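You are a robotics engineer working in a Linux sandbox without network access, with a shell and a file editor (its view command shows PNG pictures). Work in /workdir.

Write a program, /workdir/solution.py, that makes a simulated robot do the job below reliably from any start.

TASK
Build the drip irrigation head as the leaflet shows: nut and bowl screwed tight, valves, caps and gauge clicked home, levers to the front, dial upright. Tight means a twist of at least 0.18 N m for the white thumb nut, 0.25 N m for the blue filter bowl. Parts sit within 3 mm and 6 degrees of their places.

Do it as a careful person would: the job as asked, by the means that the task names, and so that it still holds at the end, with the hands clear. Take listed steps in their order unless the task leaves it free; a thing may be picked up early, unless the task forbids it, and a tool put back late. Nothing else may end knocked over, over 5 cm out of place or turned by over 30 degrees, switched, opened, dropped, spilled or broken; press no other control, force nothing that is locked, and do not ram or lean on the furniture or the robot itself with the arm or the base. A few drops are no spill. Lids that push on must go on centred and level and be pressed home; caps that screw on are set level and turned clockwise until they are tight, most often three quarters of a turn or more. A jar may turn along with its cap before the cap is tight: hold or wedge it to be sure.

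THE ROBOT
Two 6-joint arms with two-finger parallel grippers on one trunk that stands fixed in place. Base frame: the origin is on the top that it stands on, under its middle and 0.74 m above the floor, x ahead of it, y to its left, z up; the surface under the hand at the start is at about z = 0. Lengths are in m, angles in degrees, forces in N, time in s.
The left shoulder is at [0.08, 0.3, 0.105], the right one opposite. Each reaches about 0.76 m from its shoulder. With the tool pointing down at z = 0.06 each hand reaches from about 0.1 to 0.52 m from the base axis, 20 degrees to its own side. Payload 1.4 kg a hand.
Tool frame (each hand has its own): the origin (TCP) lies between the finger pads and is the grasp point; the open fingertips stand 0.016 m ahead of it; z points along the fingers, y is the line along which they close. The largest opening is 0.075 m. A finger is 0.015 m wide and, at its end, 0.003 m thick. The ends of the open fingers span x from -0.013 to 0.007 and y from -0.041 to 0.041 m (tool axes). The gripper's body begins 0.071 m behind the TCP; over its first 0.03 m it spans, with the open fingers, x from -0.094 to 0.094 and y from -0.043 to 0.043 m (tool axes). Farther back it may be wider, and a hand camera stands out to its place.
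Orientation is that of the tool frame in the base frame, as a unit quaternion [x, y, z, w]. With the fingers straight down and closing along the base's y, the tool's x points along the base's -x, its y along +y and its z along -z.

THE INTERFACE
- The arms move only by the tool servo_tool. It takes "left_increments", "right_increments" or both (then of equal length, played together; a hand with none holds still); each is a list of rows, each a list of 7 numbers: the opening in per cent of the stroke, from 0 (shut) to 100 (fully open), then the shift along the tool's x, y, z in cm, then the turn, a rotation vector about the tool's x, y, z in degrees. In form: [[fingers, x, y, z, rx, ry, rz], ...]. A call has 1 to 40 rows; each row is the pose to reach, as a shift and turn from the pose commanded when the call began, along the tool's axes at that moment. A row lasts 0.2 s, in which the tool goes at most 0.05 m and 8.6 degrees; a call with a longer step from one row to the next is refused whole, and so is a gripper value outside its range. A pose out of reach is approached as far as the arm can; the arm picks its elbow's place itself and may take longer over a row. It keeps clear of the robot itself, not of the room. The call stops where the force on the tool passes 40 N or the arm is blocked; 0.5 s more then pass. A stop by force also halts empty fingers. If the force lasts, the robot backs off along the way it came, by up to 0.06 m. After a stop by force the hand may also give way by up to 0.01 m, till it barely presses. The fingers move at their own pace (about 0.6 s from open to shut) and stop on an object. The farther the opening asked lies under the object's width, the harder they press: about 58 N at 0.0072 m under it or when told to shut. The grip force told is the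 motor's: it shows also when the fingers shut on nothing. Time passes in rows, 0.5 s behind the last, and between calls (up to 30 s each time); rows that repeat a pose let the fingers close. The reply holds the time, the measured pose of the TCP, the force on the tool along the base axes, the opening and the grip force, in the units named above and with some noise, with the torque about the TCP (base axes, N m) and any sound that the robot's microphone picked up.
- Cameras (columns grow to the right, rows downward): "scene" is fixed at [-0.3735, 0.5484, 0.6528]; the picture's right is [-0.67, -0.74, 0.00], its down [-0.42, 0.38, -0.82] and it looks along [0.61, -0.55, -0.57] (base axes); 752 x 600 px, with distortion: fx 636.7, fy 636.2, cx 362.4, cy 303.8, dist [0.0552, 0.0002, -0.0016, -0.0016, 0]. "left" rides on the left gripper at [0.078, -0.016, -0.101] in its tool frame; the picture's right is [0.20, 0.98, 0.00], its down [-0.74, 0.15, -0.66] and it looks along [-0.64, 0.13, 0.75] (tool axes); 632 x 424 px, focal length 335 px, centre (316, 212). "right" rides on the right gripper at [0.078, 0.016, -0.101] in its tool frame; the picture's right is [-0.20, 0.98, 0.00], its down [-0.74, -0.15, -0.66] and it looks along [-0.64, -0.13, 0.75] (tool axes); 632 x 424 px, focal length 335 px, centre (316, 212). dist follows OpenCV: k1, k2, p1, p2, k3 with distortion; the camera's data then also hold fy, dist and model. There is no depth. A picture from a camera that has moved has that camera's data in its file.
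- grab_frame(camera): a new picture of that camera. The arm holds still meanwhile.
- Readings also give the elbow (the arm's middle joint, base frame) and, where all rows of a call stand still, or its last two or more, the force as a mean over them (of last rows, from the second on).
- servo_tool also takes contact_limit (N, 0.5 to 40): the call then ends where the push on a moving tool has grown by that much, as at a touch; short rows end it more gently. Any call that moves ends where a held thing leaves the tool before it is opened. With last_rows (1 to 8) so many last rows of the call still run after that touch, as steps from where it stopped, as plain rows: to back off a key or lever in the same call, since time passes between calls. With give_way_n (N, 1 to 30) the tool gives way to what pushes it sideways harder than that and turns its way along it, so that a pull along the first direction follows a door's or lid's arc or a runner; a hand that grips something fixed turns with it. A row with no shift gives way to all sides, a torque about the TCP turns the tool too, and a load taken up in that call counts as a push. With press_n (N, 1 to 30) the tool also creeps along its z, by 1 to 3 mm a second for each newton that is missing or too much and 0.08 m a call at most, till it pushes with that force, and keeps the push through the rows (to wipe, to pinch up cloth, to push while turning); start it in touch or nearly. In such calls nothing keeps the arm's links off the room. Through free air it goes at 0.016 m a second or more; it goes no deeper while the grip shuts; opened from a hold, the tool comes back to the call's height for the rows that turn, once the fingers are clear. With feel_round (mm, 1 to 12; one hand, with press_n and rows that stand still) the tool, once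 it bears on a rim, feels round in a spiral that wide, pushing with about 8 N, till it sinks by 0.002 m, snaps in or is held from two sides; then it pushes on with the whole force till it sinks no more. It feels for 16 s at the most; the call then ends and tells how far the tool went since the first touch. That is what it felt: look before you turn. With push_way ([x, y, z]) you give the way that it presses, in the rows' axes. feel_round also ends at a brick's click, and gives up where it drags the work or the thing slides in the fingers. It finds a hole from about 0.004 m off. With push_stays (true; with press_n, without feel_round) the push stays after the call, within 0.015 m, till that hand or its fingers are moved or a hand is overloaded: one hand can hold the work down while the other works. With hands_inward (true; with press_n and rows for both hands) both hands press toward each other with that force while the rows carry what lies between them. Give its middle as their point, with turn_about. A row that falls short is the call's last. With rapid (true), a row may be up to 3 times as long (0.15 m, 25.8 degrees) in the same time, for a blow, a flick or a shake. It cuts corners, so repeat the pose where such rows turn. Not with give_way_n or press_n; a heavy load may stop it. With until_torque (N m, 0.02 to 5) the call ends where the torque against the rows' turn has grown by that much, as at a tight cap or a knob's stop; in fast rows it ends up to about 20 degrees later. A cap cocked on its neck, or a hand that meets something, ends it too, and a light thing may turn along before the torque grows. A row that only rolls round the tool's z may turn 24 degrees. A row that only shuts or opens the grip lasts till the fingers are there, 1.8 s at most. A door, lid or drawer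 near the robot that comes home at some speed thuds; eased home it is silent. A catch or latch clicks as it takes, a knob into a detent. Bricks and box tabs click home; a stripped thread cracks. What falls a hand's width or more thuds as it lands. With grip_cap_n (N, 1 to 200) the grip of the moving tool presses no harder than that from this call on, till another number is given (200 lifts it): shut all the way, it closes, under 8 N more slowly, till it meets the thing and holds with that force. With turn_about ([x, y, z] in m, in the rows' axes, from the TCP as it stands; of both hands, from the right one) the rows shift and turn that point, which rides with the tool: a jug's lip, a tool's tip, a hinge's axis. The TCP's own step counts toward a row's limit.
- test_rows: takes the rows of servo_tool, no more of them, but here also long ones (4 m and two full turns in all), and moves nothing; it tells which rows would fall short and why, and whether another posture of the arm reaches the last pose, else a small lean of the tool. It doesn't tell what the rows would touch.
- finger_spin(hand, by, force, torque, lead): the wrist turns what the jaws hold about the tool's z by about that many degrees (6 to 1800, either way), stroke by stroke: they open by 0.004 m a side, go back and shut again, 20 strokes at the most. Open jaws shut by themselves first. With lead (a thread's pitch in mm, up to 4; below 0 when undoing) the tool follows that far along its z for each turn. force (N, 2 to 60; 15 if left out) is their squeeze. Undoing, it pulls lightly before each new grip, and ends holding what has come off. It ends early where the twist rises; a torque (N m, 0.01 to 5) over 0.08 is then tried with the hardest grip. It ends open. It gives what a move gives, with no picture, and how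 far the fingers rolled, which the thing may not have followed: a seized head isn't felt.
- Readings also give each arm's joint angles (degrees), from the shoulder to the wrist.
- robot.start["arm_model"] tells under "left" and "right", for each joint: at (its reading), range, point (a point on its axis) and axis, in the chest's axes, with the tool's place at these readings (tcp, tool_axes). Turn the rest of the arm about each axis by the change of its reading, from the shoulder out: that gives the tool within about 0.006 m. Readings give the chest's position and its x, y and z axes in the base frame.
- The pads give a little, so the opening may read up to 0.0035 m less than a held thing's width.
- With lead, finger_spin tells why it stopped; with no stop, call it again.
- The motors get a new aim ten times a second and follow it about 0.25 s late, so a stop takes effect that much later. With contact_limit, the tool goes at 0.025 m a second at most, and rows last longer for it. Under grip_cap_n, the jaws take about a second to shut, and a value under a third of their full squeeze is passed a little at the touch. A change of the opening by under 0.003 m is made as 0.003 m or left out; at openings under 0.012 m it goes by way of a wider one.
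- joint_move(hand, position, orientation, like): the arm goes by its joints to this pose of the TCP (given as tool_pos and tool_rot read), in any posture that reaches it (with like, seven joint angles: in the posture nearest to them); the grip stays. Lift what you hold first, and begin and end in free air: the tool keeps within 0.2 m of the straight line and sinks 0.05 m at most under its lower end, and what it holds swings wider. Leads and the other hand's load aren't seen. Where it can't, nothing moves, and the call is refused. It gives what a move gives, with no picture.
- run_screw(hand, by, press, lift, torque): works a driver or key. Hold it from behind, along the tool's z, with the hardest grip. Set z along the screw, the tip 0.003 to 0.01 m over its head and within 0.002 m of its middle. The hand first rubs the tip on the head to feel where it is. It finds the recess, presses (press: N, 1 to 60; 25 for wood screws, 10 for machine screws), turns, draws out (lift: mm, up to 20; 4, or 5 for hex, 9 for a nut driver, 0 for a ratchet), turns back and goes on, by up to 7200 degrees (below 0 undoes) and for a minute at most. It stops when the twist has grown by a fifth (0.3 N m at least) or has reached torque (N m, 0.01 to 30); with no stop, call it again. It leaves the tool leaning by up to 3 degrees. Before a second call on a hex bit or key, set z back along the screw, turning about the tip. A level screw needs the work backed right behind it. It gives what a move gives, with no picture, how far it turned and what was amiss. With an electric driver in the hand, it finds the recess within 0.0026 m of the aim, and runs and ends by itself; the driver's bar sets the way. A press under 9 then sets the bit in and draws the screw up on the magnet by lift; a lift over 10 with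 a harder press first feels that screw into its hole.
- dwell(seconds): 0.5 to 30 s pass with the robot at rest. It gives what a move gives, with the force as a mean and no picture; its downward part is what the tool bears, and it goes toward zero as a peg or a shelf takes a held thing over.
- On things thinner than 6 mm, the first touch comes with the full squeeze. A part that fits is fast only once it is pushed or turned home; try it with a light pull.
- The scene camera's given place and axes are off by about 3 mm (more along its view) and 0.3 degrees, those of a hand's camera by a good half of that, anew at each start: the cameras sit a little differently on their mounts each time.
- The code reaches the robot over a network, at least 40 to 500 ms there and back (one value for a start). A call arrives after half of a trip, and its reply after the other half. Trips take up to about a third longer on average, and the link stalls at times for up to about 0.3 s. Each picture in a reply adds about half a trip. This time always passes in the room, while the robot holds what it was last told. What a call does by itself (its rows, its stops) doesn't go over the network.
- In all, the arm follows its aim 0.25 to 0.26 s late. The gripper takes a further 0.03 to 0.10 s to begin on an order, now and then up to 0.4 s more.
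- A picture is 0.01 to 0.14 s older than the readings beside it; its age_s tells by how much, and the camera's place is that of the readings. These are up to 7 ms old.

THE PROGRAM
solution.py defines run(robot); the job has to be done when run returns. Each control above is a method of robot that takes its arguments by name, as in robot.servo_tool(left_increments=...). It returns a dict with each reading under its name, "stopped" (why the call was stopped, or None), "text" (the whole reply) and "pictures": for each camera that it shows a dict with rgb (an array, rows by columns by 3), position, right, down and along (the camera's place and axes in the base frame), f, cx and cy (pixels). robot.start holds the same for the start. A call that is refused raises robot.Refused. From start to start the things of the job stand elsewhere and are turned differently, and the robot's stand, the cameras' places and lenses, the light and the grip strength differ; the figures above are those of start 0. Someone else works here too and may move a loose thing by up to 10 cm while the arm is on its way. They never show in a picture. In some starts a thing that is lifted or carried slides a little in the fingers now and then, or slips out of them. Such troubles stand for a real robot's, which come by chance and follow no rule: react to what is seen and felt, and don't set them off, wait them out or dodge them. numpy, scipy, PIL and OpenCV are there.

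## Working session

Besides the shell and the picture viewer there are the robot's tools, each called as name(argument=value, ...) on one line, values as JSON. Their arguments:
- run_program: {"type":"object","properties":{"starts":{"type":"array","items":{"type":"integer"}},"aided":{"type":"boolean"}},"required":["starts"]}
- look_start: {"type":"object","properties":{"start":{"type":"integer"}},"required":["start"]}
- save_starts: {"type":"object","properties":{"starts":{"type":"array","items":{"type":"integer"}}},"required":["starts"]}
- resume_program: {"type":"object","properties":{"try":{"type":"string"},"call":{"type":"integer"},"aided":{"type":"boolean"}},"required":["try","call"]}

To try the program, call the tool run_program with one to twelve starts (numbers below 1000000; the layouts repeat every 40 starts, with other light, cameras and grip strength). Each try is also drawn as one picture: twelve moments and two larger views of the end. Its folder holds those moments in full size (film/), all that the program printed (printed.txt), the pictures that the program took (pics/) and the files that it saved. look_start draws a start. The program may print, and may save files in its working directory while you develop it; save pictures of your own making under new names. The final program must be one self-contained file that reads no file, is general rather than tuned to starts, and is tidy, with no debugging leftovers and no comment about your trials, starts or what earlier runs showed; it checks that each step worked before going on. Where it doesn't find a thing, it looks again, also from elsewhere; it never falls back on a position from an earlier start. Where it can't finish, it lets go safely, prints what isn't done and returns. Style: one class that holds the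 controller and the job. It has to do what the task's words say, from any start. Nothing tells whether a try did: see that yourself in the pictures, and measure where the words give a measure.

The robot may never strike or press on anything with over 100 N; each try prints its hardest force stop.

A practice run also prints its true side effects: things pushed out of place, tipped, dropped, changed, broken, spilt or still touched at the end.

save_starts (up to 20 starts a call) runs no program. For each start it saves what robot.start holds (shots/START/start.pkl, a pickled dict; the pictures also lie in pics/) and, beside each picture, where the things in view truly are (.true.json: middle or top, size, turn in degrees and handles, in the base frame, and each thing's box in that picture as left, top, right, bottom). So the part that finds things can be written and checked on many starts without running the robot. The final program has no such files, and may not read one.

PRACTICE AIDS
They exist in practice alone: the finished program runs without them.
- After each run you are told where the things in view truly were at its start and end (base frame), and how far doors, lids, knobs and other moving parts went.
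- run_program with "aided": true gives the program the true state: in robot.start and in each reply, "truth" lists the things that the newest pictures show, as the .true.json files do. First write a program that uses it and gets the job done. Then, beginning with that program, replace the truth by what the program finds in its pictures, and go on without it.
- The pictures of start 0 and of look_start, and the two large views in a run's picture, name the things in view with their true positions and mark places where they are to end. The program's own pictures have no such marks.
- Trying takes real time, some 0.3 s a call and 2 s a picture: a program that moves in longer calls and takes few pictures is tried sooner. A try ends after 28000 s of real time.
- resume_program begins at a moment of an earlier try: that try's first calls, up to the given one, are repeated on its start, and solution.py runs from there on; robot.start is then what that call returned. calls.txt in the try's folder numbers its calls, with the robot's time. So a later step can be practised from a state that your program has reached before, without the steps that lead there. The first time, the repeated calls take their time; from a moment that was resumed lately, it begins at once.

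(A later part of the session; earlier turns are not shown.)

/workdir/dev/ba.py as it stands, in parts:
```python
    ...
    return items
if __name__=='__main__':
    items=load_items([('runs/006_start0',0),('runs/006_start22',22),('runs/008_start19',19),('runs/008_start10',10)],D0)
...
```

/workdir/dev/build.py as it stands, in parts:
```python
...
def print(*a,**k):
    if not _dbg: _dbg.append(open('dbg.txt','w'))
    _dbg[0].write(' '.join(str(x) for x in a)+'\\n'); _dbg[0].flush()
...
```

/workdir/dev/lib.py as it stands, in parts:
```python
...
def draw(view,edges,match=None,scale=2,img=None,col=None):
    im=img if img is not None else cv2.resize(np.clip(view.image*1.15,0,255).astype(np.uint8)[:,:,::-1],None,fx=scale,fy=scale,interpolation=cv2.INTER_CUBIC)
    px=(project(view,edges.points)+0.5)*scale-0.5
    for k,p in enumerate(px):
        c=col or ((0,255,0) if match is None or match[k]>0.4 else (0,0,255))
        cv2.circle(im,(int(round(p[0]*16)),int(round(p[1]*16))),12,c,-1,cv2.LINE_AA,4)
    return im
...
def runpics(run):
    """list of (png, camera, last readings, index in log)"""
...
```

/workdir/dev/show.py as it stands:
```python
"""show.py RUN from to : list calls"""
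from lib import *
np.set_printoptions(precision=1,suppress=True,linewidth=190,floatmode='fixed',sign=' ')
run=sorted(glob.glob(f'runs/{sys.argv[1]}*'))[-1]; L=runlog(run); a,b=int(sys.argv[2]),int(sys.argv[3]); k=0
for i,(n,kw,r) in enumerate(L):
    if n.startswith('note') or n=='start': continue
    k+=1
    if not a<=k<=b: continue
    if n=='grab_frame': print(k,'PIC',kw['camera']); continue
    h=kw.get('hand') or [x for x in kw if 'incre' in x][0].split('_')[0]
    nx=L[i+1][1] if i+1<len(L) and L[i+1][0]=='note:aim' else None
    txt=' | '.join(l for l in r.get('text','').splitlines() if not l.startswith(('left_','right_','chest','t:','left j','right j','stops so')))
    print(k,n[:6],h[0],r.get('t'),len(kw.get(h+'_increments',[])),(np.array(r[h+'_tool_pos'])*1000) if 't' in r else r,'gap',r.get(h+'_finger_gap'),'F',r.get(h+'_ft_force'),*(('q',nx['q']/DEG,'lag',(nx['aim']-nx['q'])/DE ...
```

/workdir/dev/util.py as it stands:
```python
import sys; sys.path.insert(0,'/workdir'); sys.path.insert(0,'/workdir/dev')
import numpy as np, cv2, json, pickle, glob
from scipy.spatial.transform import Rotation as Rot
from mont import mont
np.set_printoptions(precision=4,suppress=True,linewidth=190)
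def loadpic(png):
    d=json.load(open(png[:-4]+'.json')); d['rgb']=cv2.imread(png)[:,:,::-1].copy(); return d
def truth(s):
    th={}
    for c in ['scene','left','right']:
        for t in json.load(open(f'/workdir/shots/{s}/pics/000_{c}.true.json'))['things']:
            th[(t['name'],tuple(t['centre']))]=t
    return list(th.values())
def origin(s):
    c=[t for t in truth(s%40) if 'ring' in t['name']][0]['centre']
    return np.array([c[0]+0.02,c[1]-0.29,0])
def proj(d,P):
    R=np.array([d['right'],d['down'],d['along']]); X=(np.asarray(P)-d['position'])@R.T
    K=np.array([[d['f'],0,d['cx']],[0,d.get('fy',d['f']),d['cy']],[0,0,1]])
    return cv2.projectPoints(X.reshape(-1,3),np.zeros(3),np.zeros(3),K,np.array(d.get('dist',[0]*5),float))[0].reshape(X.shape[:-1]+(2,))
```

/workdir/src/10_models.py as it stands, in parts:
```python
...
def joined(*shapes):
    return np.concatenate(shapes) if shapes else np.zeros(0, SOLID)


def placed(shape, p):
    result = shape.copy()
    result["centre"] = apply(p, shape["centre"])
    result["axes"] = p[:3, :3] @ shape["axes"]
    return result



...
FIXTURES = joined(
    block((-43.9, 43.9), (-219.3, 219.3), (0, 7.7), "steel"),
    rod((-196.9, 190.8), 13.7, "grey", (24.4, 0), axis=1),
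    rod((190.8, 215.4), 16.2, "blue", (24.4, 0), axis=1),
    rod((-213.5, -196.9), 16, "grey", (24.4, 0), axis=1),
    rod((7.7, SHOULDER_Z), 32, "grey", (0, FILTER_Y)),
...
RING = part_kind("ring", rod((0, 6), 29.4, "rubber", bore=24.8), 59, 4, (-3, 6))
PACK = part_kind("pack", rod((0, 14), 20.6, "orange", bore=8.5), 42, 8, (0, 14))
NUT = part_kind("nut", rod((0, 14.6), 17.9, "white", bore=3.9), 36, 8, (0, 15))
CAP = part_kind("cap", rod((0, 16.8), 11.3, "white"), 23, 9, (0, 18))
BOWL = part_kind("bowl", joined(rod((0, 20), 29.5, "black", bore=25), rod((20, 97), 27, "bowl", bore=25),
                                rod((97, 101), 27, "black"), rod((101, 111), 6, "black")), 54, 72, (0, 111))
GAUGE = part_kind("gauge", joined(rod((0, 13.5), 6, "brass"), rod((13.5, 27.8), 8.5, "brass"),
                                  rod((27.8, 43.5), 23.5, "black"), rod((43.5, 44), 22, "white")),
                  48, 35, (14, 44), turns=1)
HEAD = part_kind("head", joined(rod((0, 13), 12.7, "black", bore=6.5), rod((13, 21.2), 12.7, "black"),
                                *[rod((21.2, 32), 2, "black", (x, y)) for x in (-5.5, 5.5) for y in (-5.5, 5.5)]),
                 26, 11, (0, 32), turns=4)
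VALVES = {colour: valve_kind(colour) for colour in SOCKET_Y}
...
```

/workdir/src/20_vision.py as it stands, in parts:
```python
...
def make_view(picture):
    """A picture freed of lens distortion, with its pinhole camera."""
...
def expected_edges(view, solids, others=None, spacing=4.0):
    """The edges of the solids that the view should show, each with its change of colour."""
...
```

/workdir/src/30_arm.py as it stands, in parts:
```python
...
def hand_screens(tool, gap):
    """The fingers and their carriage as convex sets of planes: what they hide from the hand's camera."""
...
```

```bash
cd /workdir && sed -n '208,260p' runs/019_start13/dbg.txt | sed 's/stops so far: 1, the hardest at 49 N//; s/\[(\[0.22, 0.315,//' | cut -c1-200; python3 dev/show.py 019_start13 18 32 | cut -c1-200
```

```text
  turn 13 20 off [ 0.47  0.64 -0.63 -0.03 -0.06  0.43] lag [-0.31 -0.03 -0.67 -1.17 -0.41  0.92] Tz 0.07 lagT -0.28 gap 0.0348  0.136], 6.0, 0, [0.128, 0.143])] 
  turn 13 40 off [ 0.77  0.7  -0.99 -0.27  0.25  0.35] lag [-0.44 -0.37 -0.6  -1.27 -0.3   0.9 ] Tz 0.05 lagT -0.24 gap 0.0348  0.136], -14.0, 0, [0.128, 0.143])] 
  turn 13 60 off [ 0.72  0.55 -1.45 -0.3   0.11  0.46] lag [-0.52 -0.2  -0.79 -1.1  -0.39  0.92] Tz 0.04 lagT -0.30 gap 0.0348  0.135], -35.0, 0, [0.128, 0.143])] 
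  turn 13 80 off [ 0.73 -0.01 -1.33 -0.18 -0.15  1.69] lag [-0.59  0.08 -0.9  -0.99 -0.24  2.07] Tz 0.2 lagT -0.50 gap 0.0348  0.135], -53.0, 0, [0.128, 0.143])] 
  turn 13 85 off [ 0.48 -0.43 -1.46 -0.11 -0.44  1.76] lag [-0.46 -0.93  0.82 -0.8  -0.13  2.29] Tz 0.27 lagT -0.35 gap 0.0348  0.135], -58.0, 0, [0.128, 0.143])] 
  turn 13 90 off [ 0.41 -0.18 -2.28 -0.14 -0.18  1.81] lag [-0.54  0.15  0.76 -0.77 -0.31  2.26] Tz 0.28 lagT -0.44 gap 0.035  0.135], -60.0, 0, [0.128, 0.143])] 
  turn 13 95 off [ 0.28 -0.22 -2.16 -0.11 -0.37  1.9 ] lag [-0.54 -0.98  0.71 -0.69 -0.26  2.35] Tz 0.26 lagT -0.42 gap 0.035  0.135], -64.0, 0, [0.128, 0.143])] 
  turn 13 100 off [ 0.49  0.26 -3.17 -0.15  0.06  1.41] lag [-0.56 -0.1   0.7  -0.7  -0.42  1.84] Tz 0.27 lagT -0.39 gap 0.0353  0.135], -65.0, 0, [0.128, 0.143])] 
  turn 13 105 off [ 0.17 -0.01 -3.14 -0.12 -0.06  1.81] lag [-0.57 -1.23  0.62 -0.64 -0.16  2.24] Tz 0.24 lagT -0.46 gap 0.0353  0.135], -65.0, 0, [0.128, 0.143])] 
open  0.135], -65.0, 0, [0.128, 0.143])]
grip 20 0.0346 16.1  0.135], -65.0, 0, [0.128, 0.143])]
  turn 14 20 off [ 0.36 -0.55 -2.19 -0.79 -0.07  1.51] lag [-0.58  0.08 -1.23 -0.88  0.22  1.52] Tz 0.23 lagT -0.55 gap 0.0348  0.135], -65.0, 0, [0.128, 0.143])] 
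  turn 14 40 off [ 1.11 -0.   -2.39 -0.1   0.38  2.45] lag [-0.42 -0.19 -1.03 -1.09  0.17  3.03] Tz 0.43 lagT -0.63 gap 0.035  0.135], -65.0, 0, [0.128, 0.143])] 
  turn 14 45 off [ 0.5   0.03 -3.37 -0.07  0.28  2.13] lag [-0.44 -0.    0.42 -0.84 -0.2   2.69] Tz 0.32 lagT -0.44 gap 0.035  0.135], -65.0, 0, [0.128, 0.143])] 
  turn 14 50 off [ 1.02  1.01 -3.35 -0.    0.05  1.56] lag [-0.58 -0.02 -1.31 -0.63 -0.26  1.96] Tz 0.22 lagT -0.56 gap 0.0348  0.135], -65.0, 0, [0.128, 0.143])] 
  turn 14 55 off [ 1.46  1.38 -3.39 -0.1   0.15  1.75] lag [-0.78 -0.24 -1.2  -0.65 -0.21  1.96] Tz 0.27 lagT -0.56 gap 0.0343  0.135], -65.0, 0, [0.128, 0.143])] 
  turn 14 60 off [ 1.71  0.82 -3.39  0.04 -0.34  3.09] lag [-0.86 -1.11  0.33 -0.38  0.08  3.22] Tz 0.51 lagT -0.49 gap 0.0343  0.135], -65.0, 0, [0.128, 0.143])] 
  turn 14 65 off [ 2.96  1.13 -3.33 -0.01 -0.    3.29] lag [-0.92 -0.36 -1.08  0.31 -0.06  3.37] Tz 0.47 lagT -0.76 gap 0.0346  0.135], -65.0, 0, [0.128, 0.143])] 
open  0.135], -65.0, 0, [0.128, 0.143])]
grip 35 0.0343 33.7  0.135], -65.0, 0, [0.128, 0.143])]
  turn 15 20 off [ 0.37 -0.68 -1.06 -0.41  0.45  2.73] lag [-0.2  -0.11 -0.81 -1.5  -0.35  3.11] Tz 0.37 lagT -0.62 gap 0.0346  0.135], -65.0, 0, [0.128, 0.143])] 
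  turn 15 25 off [-0.14 -0.26 -1.83 -0.22 -0.11  2.38] lag [-0.61  0.49  0.62 -1.06 -0.36  2.76] Tz 0.31 lagT -0.55 gap 0.0343  0.135], -65.0, 0, [0.128, 0.143])] 
  turn 15 30 off [ 0.97  0.06 -1.45 -0.37  0.42  3.71] lag [-0.81 -0.11 -0.91 -1.46 -0.14  3.9 ] Tz 0.6 lagT -0.85 gap 0.0338  0.135], -65.0, 0, [0.128, 0.143])] 
  turn 15 35 off [ 0.59 -0.43 -1.86 -0.15  0.06  5.04] lag [-0.87  0.52  0.6  -1.14 -0.15  5.16] Tz 0.74 lagT -0.97 gap 0.0343  0.135], -65.0, 0, [0.128, 0.143])] 
  turn 15 40 off [ 0.65 -0.98 -1.9  -0.25  0.6   4.39] lag [-0.59 -0.07 -1.04 -1.48 -0.2   4.79] Tz 0.66 lagT -0.96 gap 0.0348  0.135], -65.0, 0, [0.128, 0.143])] 
  turn 15 45 off [ 0.02 -0.43 -2.44 -0.12  0.12  3.48] lag [-0.68  0.36  0.57 -1.01 -0.3   3.79] Tz 0.53 lagT -0.70 gap 0.0348  0.135], -65.0, 0, [0.128, 0.143])] 
open  0.135], -65.0, 0, [0.128, 0.143])]
  look left score 0.31 n 326 reach 6 surprise 1.9 moved [ 0.  0. -0.  0.  0.  0.]
TRUTH  0.135], -65.0, 0, [0.128, 0.143])]
18 servo_ l 41.4 6 [ 495.0  307.8   46.0] gap 0.0 F [1.2, -0.6, -2.0]  
19 servo_ l 45.0 15 [ 217.4  310.4  170.2] gap 0.0 F [-0.6, -0.3, 0.5]  
20 PIC left
21 servo_ l 47.3 7 [ 221.2  312.1  171.0] gap 0.0 F [1.6, -2.5, 2.6]  
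22 servo_ l 48.5 3 [ 217.1  312.2  170.1] gap 0.0 F [1.8, -1.8, 2.1]  
23 servo_ l 49.6 3 [ 216.2  311.4  169.2] gap 0.0 F [1.1, -0.6, 1.1]  
24 servo_ l 50.8 3 [ 216.5  311.3  169.2] gap 0.0 F [1.1, 1.2, 1.2]  
25 PIC left
26 servo_ l 52.2 3 [ 216.5  311.3  169.1] gap 0.0 F [1.1, -0.4, 2.8]  
27 servo_ l 54.0 6 [ 215.2  311.8  157.5] gap 0.0 F [-3.1, -2.7, 14.9]  
28 servo_ l 55.8 10 [ 213.8  311.5  158.5] gap 0.0 F [-0.4, -0.3, 3.9]  stopped in row 7 (left hand): the force on the tool passed its limit at 49 N (the readings are from after the stop); the command
29 servo_ l 56.8 2 [ 213.2  312.0  158.8] gap 0.0 F [-1.4, 1.2, 3.3]  
30 servo_ l 58.4 3 [ 212.8  313.1  156.8] gap 0.0535 F [-0.2, -0.7, 0.5]  
31 servo_ l 60.9 10 [ 205.6  289.0  230.2] gap 0.0535 F [-0.5, 2.2, -4.0]  
32 servo_ l 64.3 14 [  48.9  446.3   77.1] gap 0.0566 F [1.0, 0.1, 1.9]  
```

run_program(starts=[21], aided=true)

```text
start 21: the program ran to its end; ended at 445 s after 173 calls; force stops 0; side effects: none; picture: runs/020_start21/film.png
truly, at the start (base frame, m): red sealing ring middle [0.25, 0.32, 0.015], turned -90.0 degrees; orange filter pack middle [0.476, 0.129, 0.007], turned 104.0 degrees; orange filter pack middle [0.154, 0.015, 0.007], turned 176.0 degrees; orange filter pack middle [0.397, 0.292, 0.007], turned -29.0 degrees; orange filter pack middle [0.385, 0.481, 0.007], turned 22.0 degrees; blue filter bowl middle [0.56, 0.166, 0.056], turned -63.0 degrees; small white cap middle [0.442, 0.046, 0.009], turned -122.0 degrees; pressure gauge middle [0.4, -0.015, 0.03], turned -90.0 degrees; red valve middle [0.392, -0.225, 0.042], turned -90.0 degrees; black outlet head middle [0.147, -0.162, 0.013], turned 6.0 degrees; blue valve middle [0.392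, -0.095, 0.042], turned -90.0 degrees; black outlet head middle [0.17, -0.254, 0.016], turned -121.0 degrees; yellow valve middle [0.392, -0.29, 0.042], turned -90.0 degrees; black outlet head middle [0.301, -0.278, 0.016], turned -70.0 degrees; green valve middle [0.392, -0.16, 0.042], turned -90.0 degrees; black outlet head middle [0.224, -0.24, 0.013], turned 176.0 degrees
truly, at the end (base frame, m): red sealing ring middle [0.25, 0.32, 0.015], turned -90.0 degrees; orange filter pack middle [0.476, 0.129, 0.007], turned 104.0 degrees; orange filter pack middle [0.154, 0.015, 0.007], turned 176.0 degrees; orange filter pack middle [0.397, 0.292, 0.007], turned -29.0 degrees; orange filter pack middle [0.385, 0.481, 0.007], turned 22.0 degrees; white thumb nut middle [0.243, 0.453, 0.008], turned -78.0 degrees; blue filter bowl middle [0.27, 0.165, 0.112], turned -89.0 degrees; small white cap middle [0.442, 0.046, 0.009], turned -122.0 degrees; pressure gauge middle [0.4, -0.015, 0.03], turned -90.0 degrees; red valve middle [0.392, -0.225, 0.042], turned -90.0 degrees; black outlet head middle [0.147, -0.162, 0.013], turned 6.0 degrees; blue valve middle [0.392, -0.095, 0.042], turned -90.0 degrees; black outlet head middle [0.17, -0.254, 0.016], turned -121.0 degrees; yellow valve middle [0.392, -0.29, 0.042], turned -90.0 degrees; black outlet head middle [0.301, -0.278, 0.016], turned -70.0 degrees; green valve middle [0.392, -0.16, 0.042], turned -90.0 degrees
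```

```bash
cd /workdir && grep -v "look\|load" runs/020_start21/dbg.txt | sed 's/\[(\[0.27, 0.165,//' | cut -c1-190 | awk 'NR<16 || NR%3==0 || /grip|open|crack|heard/ || / lag .* ([2-9]\.[0-9]+) *\] Tz/' | head -90
```

```text
left errors [-0.24  0.69 -0.61 -2.8   0.97  0.31] [-12.65   7.59  -0.01] [ 0.21 -0.98 -0.16] [ 1.76  0.63 -0.32]
PLAN bowl cost 3.0 left az 315.0 tilt 29.999999999999996
  refit score 0.46 n 319 [-0.84  4.37  0.43  0.02 -0.03  0.  ]
  at grasp ['2.6', '2.1', '1.4', '1.4', '1.2'] [ 0.37  1.21  3.29  0.01 -0.31  0.29]
  gap 0.0562 53.0 
  lifted gap 0.0562
  hover ['5.5', '1.0', '1.3', '1.0', '1.2', '2.1', '0.3'] [ 0.2   0.18 87.25  0.29  0.   -0.36]
  down -0.03 [-1.75 -0.69 56.14 -0.22  0.06 -0.36] [ 1.9 -1.2  2.5] [([0.272, 0.162, 0.171], -75.0, 1, [0.115, 0.227])] 
  down -0.06 [-0.44 -1.1  26.54 -0.28 -0.18 -0.07] [ 2.3 -1.   1.1] [([0.273, 0.162, 0.141], -75.0, 1, [0.085, 0.197])] 
  down -0.075 [ 0.06 -0.58 12.49 -0.19 -0.38 -0.1 ] [ 2.1 -2.   0.2] [([0.273, 0.164, 0.127], -75.0, 2, [0.07, 0.184])] 
  down -0.08 [-0.94 -0.42  5.81  0.24  0.69  0.09] [-1.4 -1.   6.6] [([0.273, 0.164, 0.121], -75.0, 3, [0.064, 0.179])] 
  down -0.086 [-1.48  1.28  6.42 -0.12 -0.69 -0.7 ] [-1.1 -4.2  3.8] [([0.271, 0.165, 0.121], -76.0, 0, [0.065, 0.176])] 
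  released  
TRUTH  0.121], -76.0, 0, [0.065, 0.176])]
stroke [ -22.42   -5.78  110.06   79.33   -0.48 -113.22] [-39.74  -6.15 110.28  79.37  -0.24 114.64] 245
grip 10 0.0562 10.9  0.121], -76.0, 0, [0.065, 0.176])]
  turn 0 20 off [-0.03 -0.08  0.7  -0.38 -0.08  0.57] lag [ 0.18  0.76 -0.16 -1.39  0.09  1.07] Tz 0.12 lagT -0.39 gap 0.0562  0.12], -95.0, 0, [0.065, 0.176])] 
  turn 0 80 off [-0.86 -0.08  0.19 -0.38 -0.32  0.43] lag [-0.33  1.04 -0.57  0.06 -0.61  1.03] Tz 0.11 lagT -0.45 gap 0.0562  0.12], -155.0, 0, [0.064, 0.175])] 
  turn 0 140 off [-0.79  0.56 -0.35 -0.37 -0.28  0.43] lag [-0.4  -0.25  1.11 -1.01 -0.59  0.95] Tz 0.1 lagT -0.34 gap 0.0562  0.119], 145.0, 0, [0.064, 0.175])] 
  turn 0 200 off [-0.76  0.38 -0.96 -0.28 -0.37  0.33] lag [-0.22 -0.24  1.02 -0.87  0.27  1.04] Tz 0.13 lagT -0.47 gap 0.0562  0.119], 84.0, 0, [0.063, 0.174])] 
open  0.119], 44.0, 0, [0.063, 0.174])]
grip 10 0.0568 8.6  0.119], 44.0, 0, [0.063, 0.174])]
  turn 1 40 off [-0.66 -0.32 -1.37 -0.34 -0.2   0.51] lag [-0.24  0.89 -0.8  -0.85 -0.69  1.16] Tz 0.13 lagT -0.59 gap 0.0568  0.118], 5.0, 0, [0.063, 0.174])] 
  turn 1 100 off [-1.93  0.26 -1.77 -0.09 -0.13  0.28] lag [-0.31  0.98 -0.98  0.12 -0.38  1.04] Tz 0.09 lagT -0.37 gap 0.0568  0.118], -55.0, 0, [0.062, 0.173])] 
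  turn 1 160 off [-1.42  0.47 -2.59  0.32  0.2   0.58] lag [-0.3  -0.59  0.93 -1.25  0.25  1.34] Tz 0.13 lagT -0.49 gap 0.0568  0.117], -115.0, 0, [0.062, 0.173])] 
  turn 1 220 off [-0.27  0.96 -2.94  0.24 -0.18  0.92] lag [-0.33 -0.52  0.78 -0.85  0.29  1.66] Tz 0.09 lagT -0.60 gap 0.0568  0.117], -174.0, 0, [0.061, 0.172])] 
open  0.117], 165.0, 0, [0.061, 0.172])]
grip 10 0.0563 7.3  0.117], 165.0, 0, [0.061, 0.172])]
  turn 2 60 off [-1.45 -0.66 -2.36 -0.1  -0.06  0.18] lag [-0.25  0.76 -0.89  0.03 -0.29  1.06] Tz 0.1 lagT -0.51 gap 0.0563  0.116], 106.0, 0, [0.061, 0.172])] 
  turn 2 120 off [-1.47  0.09 -3.02 -0.02 -0.3   0.1 ] lag [-0.24  0.95 -1.21 -0.53 -0.18  0.96] Tz 0.1 lagT -0.19 gap 0.0563  0.116], 46.0, 0, [0.06, 0.171])] 
  turn 2 180 off [-1.35  0.67 -3.73  0.35 -0.12  0.59] lag [-0.22 -0.73  0.72 -0.74  0.47  1.47] Tz 0.11 lagT -0.55 gap 0.0563  0.115], -14.0, 0, [0.06, 0.171])] 
  turn 2 240 off [-0.4   1.01 -4.33  0.29 -0.16  0.41] lag [ 0.29 -0.78  0.66  0.31  0.56  1.21] Tz 0.1 lagT -0.54 gap 0.0562  0.115], -73.0, 0, [0.059, 0.17])] 
open  0.115], -73.0, 0, [0.059, 0.17])]
grip 10 0.0563 11.8  0.115], -73.0, 0, [0.059, 0.17])]
  turn 3 20 off [-0.24 -1.01 -1.11 -0.04 -0.28  0.23] lag [ 0.43  0.73 -0.48 -0.98  0.15  1.03] Tz 0.09 lagT -0.42 gap 0.0563  0.114], -93.0, 0, [0.059, 0.17])] 
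  turn 3 80 off [-1.31  0.09 -1.66 -0.22 -0.06  0.37] lag [-0.29  0.86 -0.83 -0.04 -0.59  1.01] Tz 0.07 lagT -0.46 gap 0.0563  0.114], -153.0, 0, [0.058, 0.169])] 
  turn 3 140 off [-1.2   0.86 -2.26  0.04  0.12  0.36] lag [-0.33 -0.78  1.06 -1.12 -0.37  0.95] Tz 0.13 lagT -0.36 gap 0.0563  0.113], 147.0, 0, [0.058, 0.169])] 
  turn 3 200 off [-0.77  1.14 -2.67  0.01 -0.19  0.52] lag [-0.28 -0.59  0.85 -0.78  0.26  1.16] Tz 0.06 lagT -0.55 gap 0.0563  0.113], 87.0, 0, [0.057, 0.168])] 
open  0.113], 47.0, 0, [0.057, 0.168])]
grip 10 0.0568 7.3  0.113], 47.0, 0, [0.057, 0.168])]
  turn 4 40 off [ 0.29  0.72 -2.17 -0.16 -0.51  0.89] lag [-0.19  1.04 -1.08 -0.51 -0.    1.42] Tz 0.11 lagT -0.70 gap 0.0568  0.112], 8.0, 0, [0.057, 0.168])] 
  turn 4 100 off [-0.2  -0.18 -2.38 -0.11 -0.17  0.53] lag [-0.26  0.67 -0.75  0.14  0.1   1.17] Tz 0.1 lagT -0.34 gap 0.0568  0.112], -52.0, 0, [0.056, 0.167])] 
  turn 4 125 off [ 0.5  -0.58 -2.83 -0.25 -0.34  1.59] lag [-0.42  0.64 -0.78  0.38 -0.39  2.07] Tz 0.26 lagT -0.39 gap 0.0566  0.112], -74.0, 0, [0.056, 0.167])] 
  turn 4 130 off [ 0.05 -0.49 -2.95 -0.2  -0.3   1.53] lag [-0.37  0.65  0.76  0.39 -0.37  2.06] Tz 0.31 lagT -0.39 gap 0.0562  0.112], -74.0, 0, [0.056, 0.167])] 
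  turn 4 135 off [-0.01 -0.42 -3.08 -0.1  -0.16  2.01] lag [-0.44  0.49  0.9   0.24 -0.4   2.47] Tz 0.34 lagT -0.49 gap 0.056  0.112], -79.0, 0, [0.056, 0.167])] 
  turn 4 140 off [ 0.94 -1.28 -3.07 -0.36 -0.47  2.44] lag [-0.48 -0.73  0.91 -0.29 -0.47  2.86] Tz 0.36 lagT -0.64 gap 0.0558  0.112], -81.0, 0, [0.056, 0.167])] 
  turn 4 145 off [ 0.53 -1.2  -3.08 -0.19 -0.21  2.41] lag [-0.44 -0.93  1.12  0.27 -0.43  2.87] Tz 0.41 lagT -0.69 gap 0.0558  0.112], -86.0, 0, [0.056, 0.167])] 
open  0.112], -86.0, 0, [0.056, 0.167])]
grip 20 0.0565 16.7  0.112], -86.0, 0, [0.056, 0.167])]
  turn 5 20 off [ 0.41  1.77 -0.32  0.19  0.22  4.02] lag [ 0.05  0.95 -0.5  -1.79 -0.12  4.25] Tz 0.77 lagT -1.03 gap 0.0563  0.112], -89.0, 0, [0.056, 0.167])] 
  turn 5 25 off [ 1.15  3.6  -0.29  0.66 -0.22  4.18] lag [-0.51  1.13 -0.59 -1.68  0.82  4.44] Tz 0.75 lagT -1.12 gap 0.0565  0.112], -89.0, 0, [0.056, 0.167])] 
  turn 5 30 off [ 3.    5.77 -0.42  1.31 -0.9   3.05] lag [-0.56  1.08 -0.44 -1.4   1.69  3.23] Tz 0.56 lagT -0.85 gap 0.0557  0.112], -89.0, 0, [0.056, 0.167])] 
  turn 5 35 off [ 3.47  5.67 -0.6   1.15 -0.99  3.24] lag [-0.67  1.14 -0.56 -1.2   1.39  3.3 ] Tz 0.51 lagT -0.91 gap 0.0557  0.112], -89.0, 0, [0.056, 0.167])] 
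  turn 5 40 off [ 2.88  4.39 -0.48  0.6  -0.58  4.41] lag [-0.85  1.18 -0.69 -1.3   0.92  4.28] Tz 0.73 lagT -1.15 gap 0.0557  0.112], -89.0, 0, [0.056, 0.167])] 
  turn 5 45 off [ 3.2   4.14 -0.7   0.53 -0.39  4.54] lag [-0.92  0.96 -0.56 -1.36  0.78  4.3 ] Tz 0.68 lagT -1.09 gap 0.0562  0.112], -89.0, 0, [0.056, 0.167])] 
open  0.112], -89.0, 0, [0.056, 0.167])]
grip 35 0.0563 30.3  0.112], -89.0, 0, [0.056, 0.167])]
  turn 6 20 off [ 0.33  2.32 -1.48  0.18  0.74  6.54] lag [-0.3   1.   -0.83 -1.97  0.2   6.56] Tz 1.2 lagT -1.53 gap 0.0557  0.112], -89.0, 0, [0.056, 0.167])] 
  turn 6 25 off [ 1.06  3.9  -1.16  0.87  0.41  6.06] lag [-0.7   0.87 -0.54 -2.16  0.54  6.23] Tz 1.03 lagT -1.37 gap 0.056  0.112], -89.0, 0, [0.056, 0.167])] 
  turn 6 30 off [ 2.92  6.37 -1.28  1.46 -0.66  4.27] lag [-0.85  1.07 -0.62 -1.49  1.95  4.35] Tz 0.7 lagT -1.08 gap 0.055  0.112], -89.0, 0, [0.056, 0.167])] 
  turn 6 35 off [ 4.27  7.71 -1.2   1.9  -0.86  5.36] lag [-0.98  1.07 -0.54 -1.62  2.44  5.3 ] Tz 0.96 lagT -1.21 gap 0.0547  0.112], -89.0, 0, [0.056, 0.167])] 
  turn 6 40 off [ 7.79  9.86 -1.21  2.16 -2.04  2.34] lag [-1.17  0.99 -0.35 -0.65  3.13  2.06] Tz 0.35 lagT -0.64 gap 0.0526  0.112], -89.0, 0, [0.056, 0.167])] 
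  turn 6 45 off [ 9.61 10.71 -1.24  2.26 -2.26  3.53] lag [-1.45  0.99 -0.33 -0.55  3.32  2.98] Tz 0.52 lagT -0.81 gap 0.0517  0.112], -89.0, 0, [0.056, 0.167])] 
open  0.112], -89.0, 0, [0.056, 0.167])]
grip 200 0.0562 52.7  0.112], -89.0, 0, [0.056, 0.167])]
  turn 7 20 off [ 0.9   1.04 -0.61 -0.07  0.9   9.43] lag [-0.24  1.23 -0.9  -2.17 -0.2   9.54] Tz 1.7 lagT -2.12 gap 0.0554 [([0.271, 0.165, 0.112], -89.0, 0, [0.056, 0.167])] 
  turn 7 30 off [ 1.9   5.32 -0.53  1.34  0.02  6.95] lag [-0.9   1.1  -0.54 -2.21  1.47  7.05] Tz 0.82 lagT -1.54 gap 0.0558  0.112], -89.0, 0, [0.056, 0.167])] 
  turn 7 35 off [ 3.82  6.92 -0.58  1.72 -0.67  6.55] lag [-1.06  1.19 -0.55 -1.84  2.11  6.49] Tz 1.12 lagT -1.45 gap 0.0547  0.112], -89.0, 0, [0.056, 0.167])] 
  turn 7 40 off [ 5.16  8.34 -0.41  2.11 -0.83  7.52] lag [-1.29  1.13 -0.41 -1.98  2.53  7.24] Tz 1.27 lagT -1.55 gap 0.0546  0.112], -89.0, 0, [0.056, 0.167])] 
  turn 7 45 off [ 9.35 10.39 -0.7   2.2  -2.12  3.74] lag [-1.49  0.94 -0.18 -0.76  3.13  3.19] Tz 0.57 lagT -0.83 gap 0.0517  0.112], -89.0, 0, [0.056, 0.167])] 
open  0.112], -89.0, 0, [0.056, 0.167])]
```

```bash
cd /workdir
cd dev && python3 -c "
from lib import *
for run in sorted(glob.glob('../runs/01[3-9]*')+glob.glob('../runs/02*')):
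    pics,L=runpics(run); out=[]
    for f,c,r,i in pics:
        n=[x for x in L[i+1:i+3] if x[0]=='note:look']
        if n: out.append(os.path.basename(f)[:3]+(':'+n[0][1]['load'][0][:5] if n[0][1].get('load') else ''))
    print(run[8:],' '.join(out))
"
```

```text
013_start1 005 008 010 013 017 024:ring 026:ring
013_start13 006 009 011 013 017 025:ring 027:ring
014_start1 005 008 010 013 017 025:ring 030 032 040:ring 045 047 055:ring 060
014_start13 006 009 011 013 017 025:ring 029 032 038:ring 043 045 053:ring 056:ring
015_start1 005 008 010 013 017 021 023 026 037 042 046 048 051 060
016_start0 005 008 011 013 017 021 026 028 043
016_start2 005 008 010 013 017 021 023 026 034
016_start3 005 008 010 013 017 021 023 026 039
016_start5 005 008 011 013 017 020 022 024 033
017_start0 005 008 011 013 017 021 026 029 034:ring 036:ring 039:ring 041:ring 045:ring 047 050
017_start2 005 008 010 013 017 021 026:ring
017_start3 005 008 010 013 017 021 026:ring 029:ring 031:ring 035:ring 038:ring 041 043
017_start5 005 008 011 013 017 021 026 030 035:ring
018_start0 005 008 011 013 017 019 024:ring 027:ring 029:ring 034:ring 040:ring 045
018_start1 005 008 011 013 017 026:gauge 033:gauge 040:gauge 049 052 062:green 065:green 071:green 084 087 095:head 100:head 108:head 121
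018_start13 006 009 011 013 017 027:pack 030:pack 042 053:pack 059:pack 071 080:pack 084:pack 098 110:pack 115:pack 126 133:nut 138:nut 146:nut 156
018_start5 005 008 011 013 017 021 026:ring 028:ring 031:ring 038:ring 045:ring 050
018_start9 005 008 011 013 018 029:bowl 033:bowl 041:bowl 057 061 074 077 087:cap 091:cap 097:cap 107
019_start13 006 009 011 013 017 027:pack 033:pack 043 052:pack 058:pack 068 078:pack 082:pack 093 102:pack 108:pack 120 128:nut 135:nut 374
019_start23 005 008 011 013 017 027:bowl 030:bowl 039:bowl 052 056 438
020_start21 005 008 011 013 018 030:bowl 038:bowl 043:bowl 054 058 213
```

```bash
cd /workdir && cat > dev/ov.py <<'EOF'
"""ov.py out cols scale RUN:pic[,pic..] ... : pictures with the model edges drawn (o) or plain"""
from lib import *
KINDS={k.name:k for k in (RING,PACK,NUT,CAP,BOWL,GAUGE,HEAD,*VALVES.values())}
def looks(run):
    run=sorted(glob.glob(f'/workdir/runs/{run}*'))[-1]; pics,L=runpics(run); out={}
    for f,c,r,i in pics:
        n=[x for x in L[i+1:i+3] if x[0]=='note:look']
        if n: out[int(os.path.basename(f).split('_')[0])]=(f,n[0][1],L[i][2],L[i+1:i+5])
    return out
def view_of(f,n):
    v=make_view(loadpic(f)); v.pose=n['camera']; v.screens=hand_screens(n['tool'],n['gap']); return v
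if __name__=='__main__':
    out,cols,scale=sys.argv[1],int(sys.argv[2]),float(sys.argv[3]); ims=[]
    for a in sys.argv[4:]:
        run,ps=a.split(':'); Ls=looks(run)
        for p in ps.split(','):
            f,n,_,after=Ls[int(p.rstrip('o'))]; v=view_of(f,n)
            im=cv2.resize(np.clip(v.image*1.15,0,255).astype(np.uint8)[:,:,::-1],None,fx=scale,fy=scale,interpolation=cv2.INTER_CUBIC)
            if p.endswith('o'):
                S=joined(placed(FIXTURES,n['bench']),*[placed(KINDS[k].shape,P) for k,P,_ in n['parts'] if P is not None])
                if n.get('load'):
                    P=[x[1]['pose'] for x in after if x[0]=='note:load']; S=joined(S,placed(KINDS[n['load'][0]].shape,P[0] if P else n['tool']@n['load'][1]))
                im=draw(v,expected_edges(v,S),None,scale,im)
            cv2.putText(im,run+':'+p,(4,14),0,0.5,(0,255,255),1); ims.append(im)
    while len(ims)%cols: ims.append(0*ims[0])
    cv2.imwrite(out,np.vstack([np.hstack(ims[k:k+cols]) for k in range(0,len(ims),cols)]))
EOF
cd dev && python3 ov.py ../v/a.png 2 1.4 020_start21:18,43,58,213 018_start1:40,108
```

```text
Traceback (most recent call last):
  File "/workdir/dev/ov.py", line 17, in <module>
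    f,n,_,after=Ls[int(p.rstrip('o'))]; v=view_of(f,n)
                ~~^^^^^^^^^^^^^^^^^^^^
KeyError: 40
```

View /workdir/v/a.png

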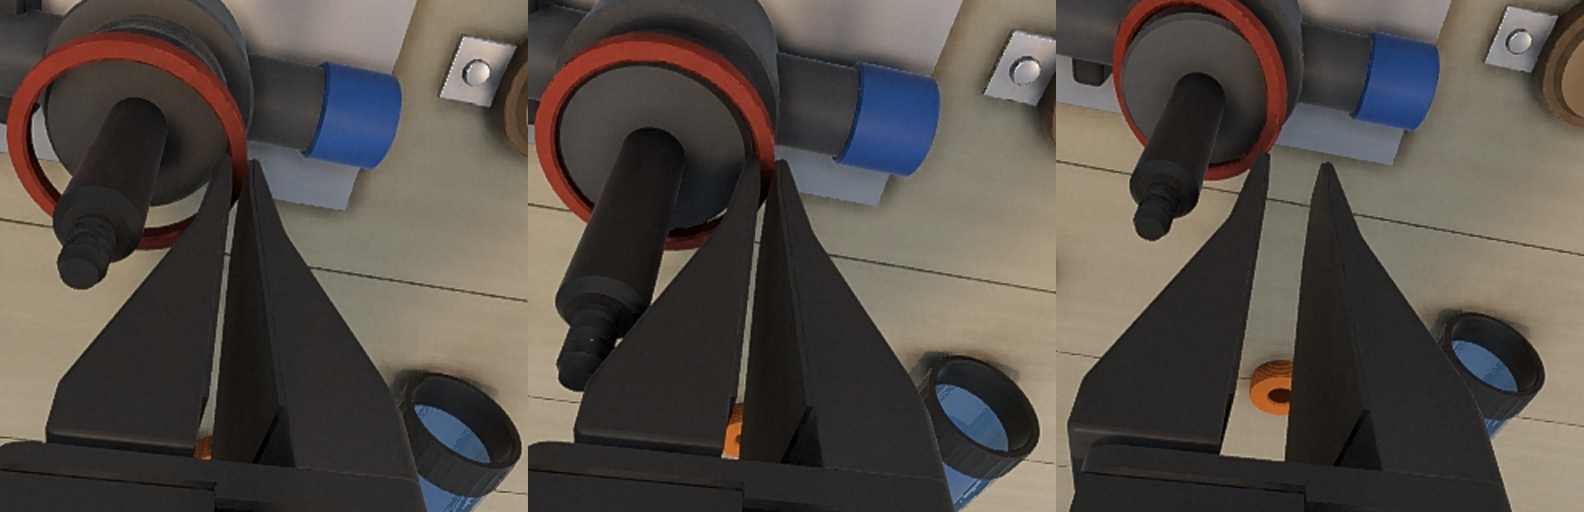

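```bash
cd /workdir/dev && sed -i "s|run=sorted(glob.glob(f'/workdir/runs/{run}\*'))\[-1\]|run=sorted(glob.glob(f'/workdir/runs/{run}*'),key=len)[0]|" ov.py && sed -i "s|sorted(glob.glob(f'runs/{sys.argv\[1\]}\*'))\[-1\]|sorted(glob.glob(f'/workdir/runs/{sys.argv[1]}*'),key=len)[0]|" show.py && python3 ov.py ../v/a.png 2 1.4 020_start21:18,43,58,213 018_start1:40,108
```

```text
(no output)
```

View /workdir/v/a.png

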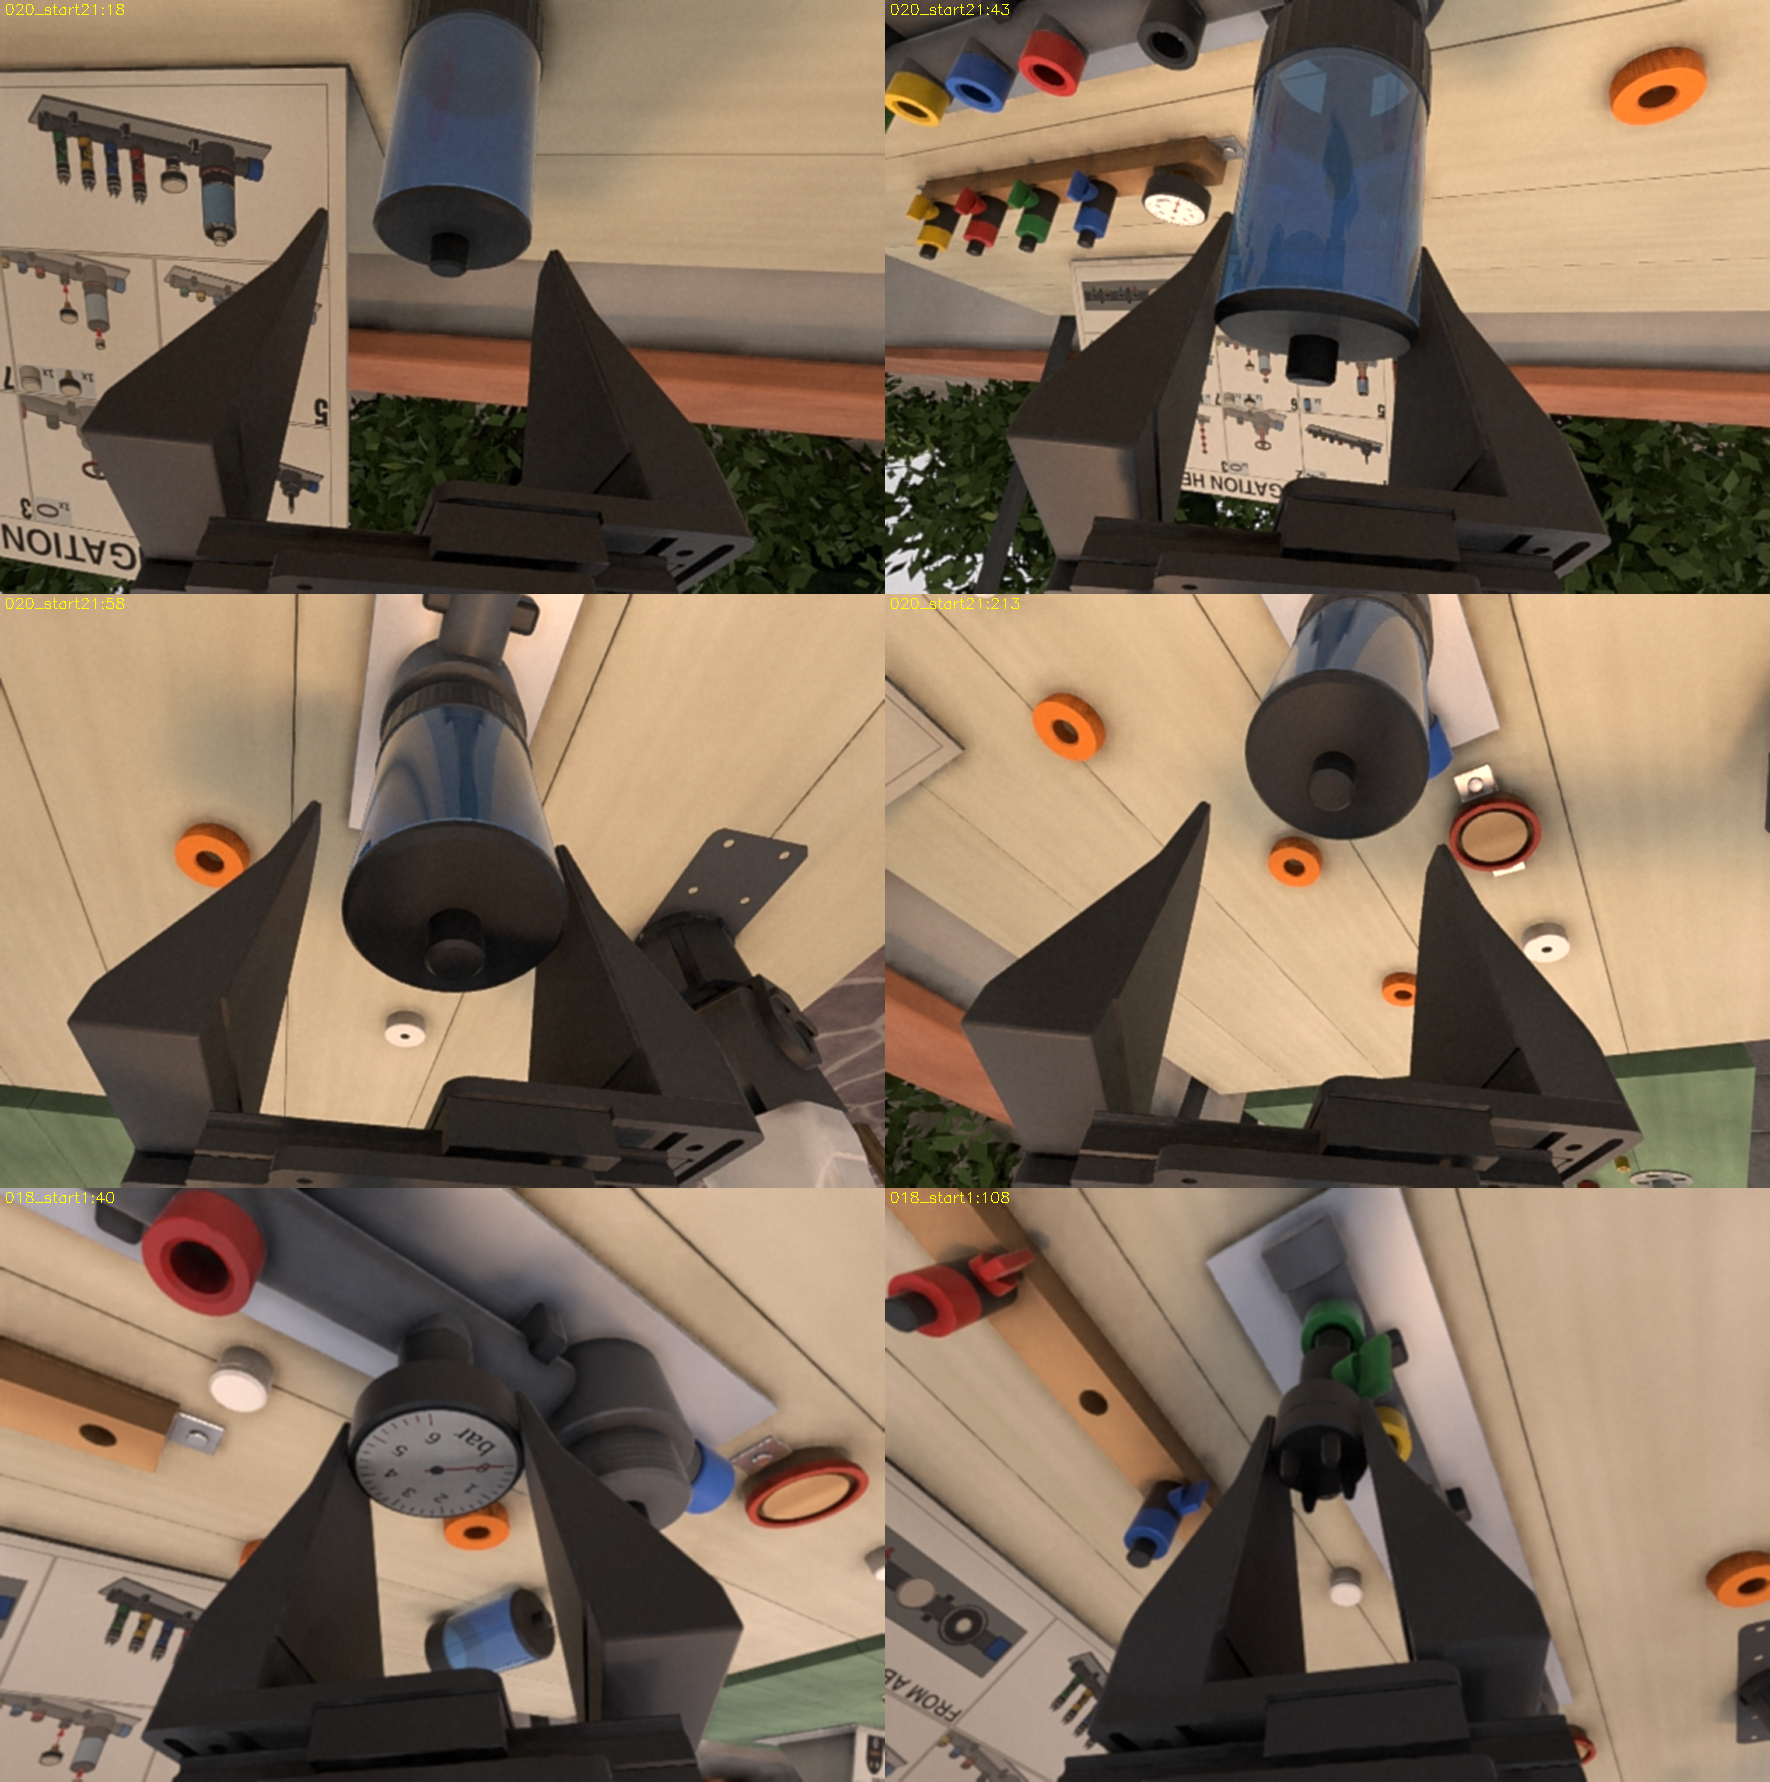

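```bash
cd /workdir/dev && cat > crop.py <<'EOF'
"""crop.py out cols size RUN:pic[o]:x:y:half ... (pixel coords of the original picture)"""
from ov import *
out,cols,size=sys.argv[1],int(sys.argv[2]),int(sys.argv[3]); ims=[]
for a in sys.argv[4:]:
    run,p,x,y,h=a.split(':'); x,y,h=int(x),int(y),int(h); f,n,_,after=looks(run)[int(p.rstrip('og'))]; v=view_of(f,n); scale=size/(2*h)
    raw=cv2.imread(f).astype(np.float32)/255; raw=(255*raw**(0.55 if 'g' in p else 0.85)).astype(np.uint8)
    im=cv2.resize(raw,None,fx=scale,fy=scale,interpolation=cv2.INTER_CUBIC)
    if 'o' in p:
        S=joined(placed(FIXTURES,n['bench']),*[placed(KINDS[k].shape,P) for k,P,_ in n['parts'] if P is not None])
        if n.get('load'):
            P=[x[1]['pose'] for x in after if x[0]=='note:load']; S=joined(S,placed(KINDS[n['load'][0]].shape,P[0] if P else n['tool']@n['load'][1]))
        im=draw(v,expected_edges(v,S,spacing=3),None,scale,im)
    im=cv2.copyMakeBorder(im,size,size,size,size,0); x0,y0=int((x-h)*scale)+size,int((y-h)*scale)+size
    im=im[y0:y0+size,x0:x0+size].copy(); cv2.putText(im,run+':'+p,(4,14),0,0.5,(0,255,255),1); ims.append(im)
while len(ims)%cols: ims.append(0*ims[0])
cv2.imwrite(out,np.vstack([np.hstack(ims[k:k+cols]) for k in range(0,len(ims),cols)]))
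EOF
python3 crop.py ../v/a.png 3 480 018_start1:71og:315:130:85 018_start1:108g:315:160:75 018_start1:95g:315:170:60 018_start1:33og:315:160:90 018_start0:29og:270:130:110 020_start21:43og:320:140:140
```

```text
(no output)
```

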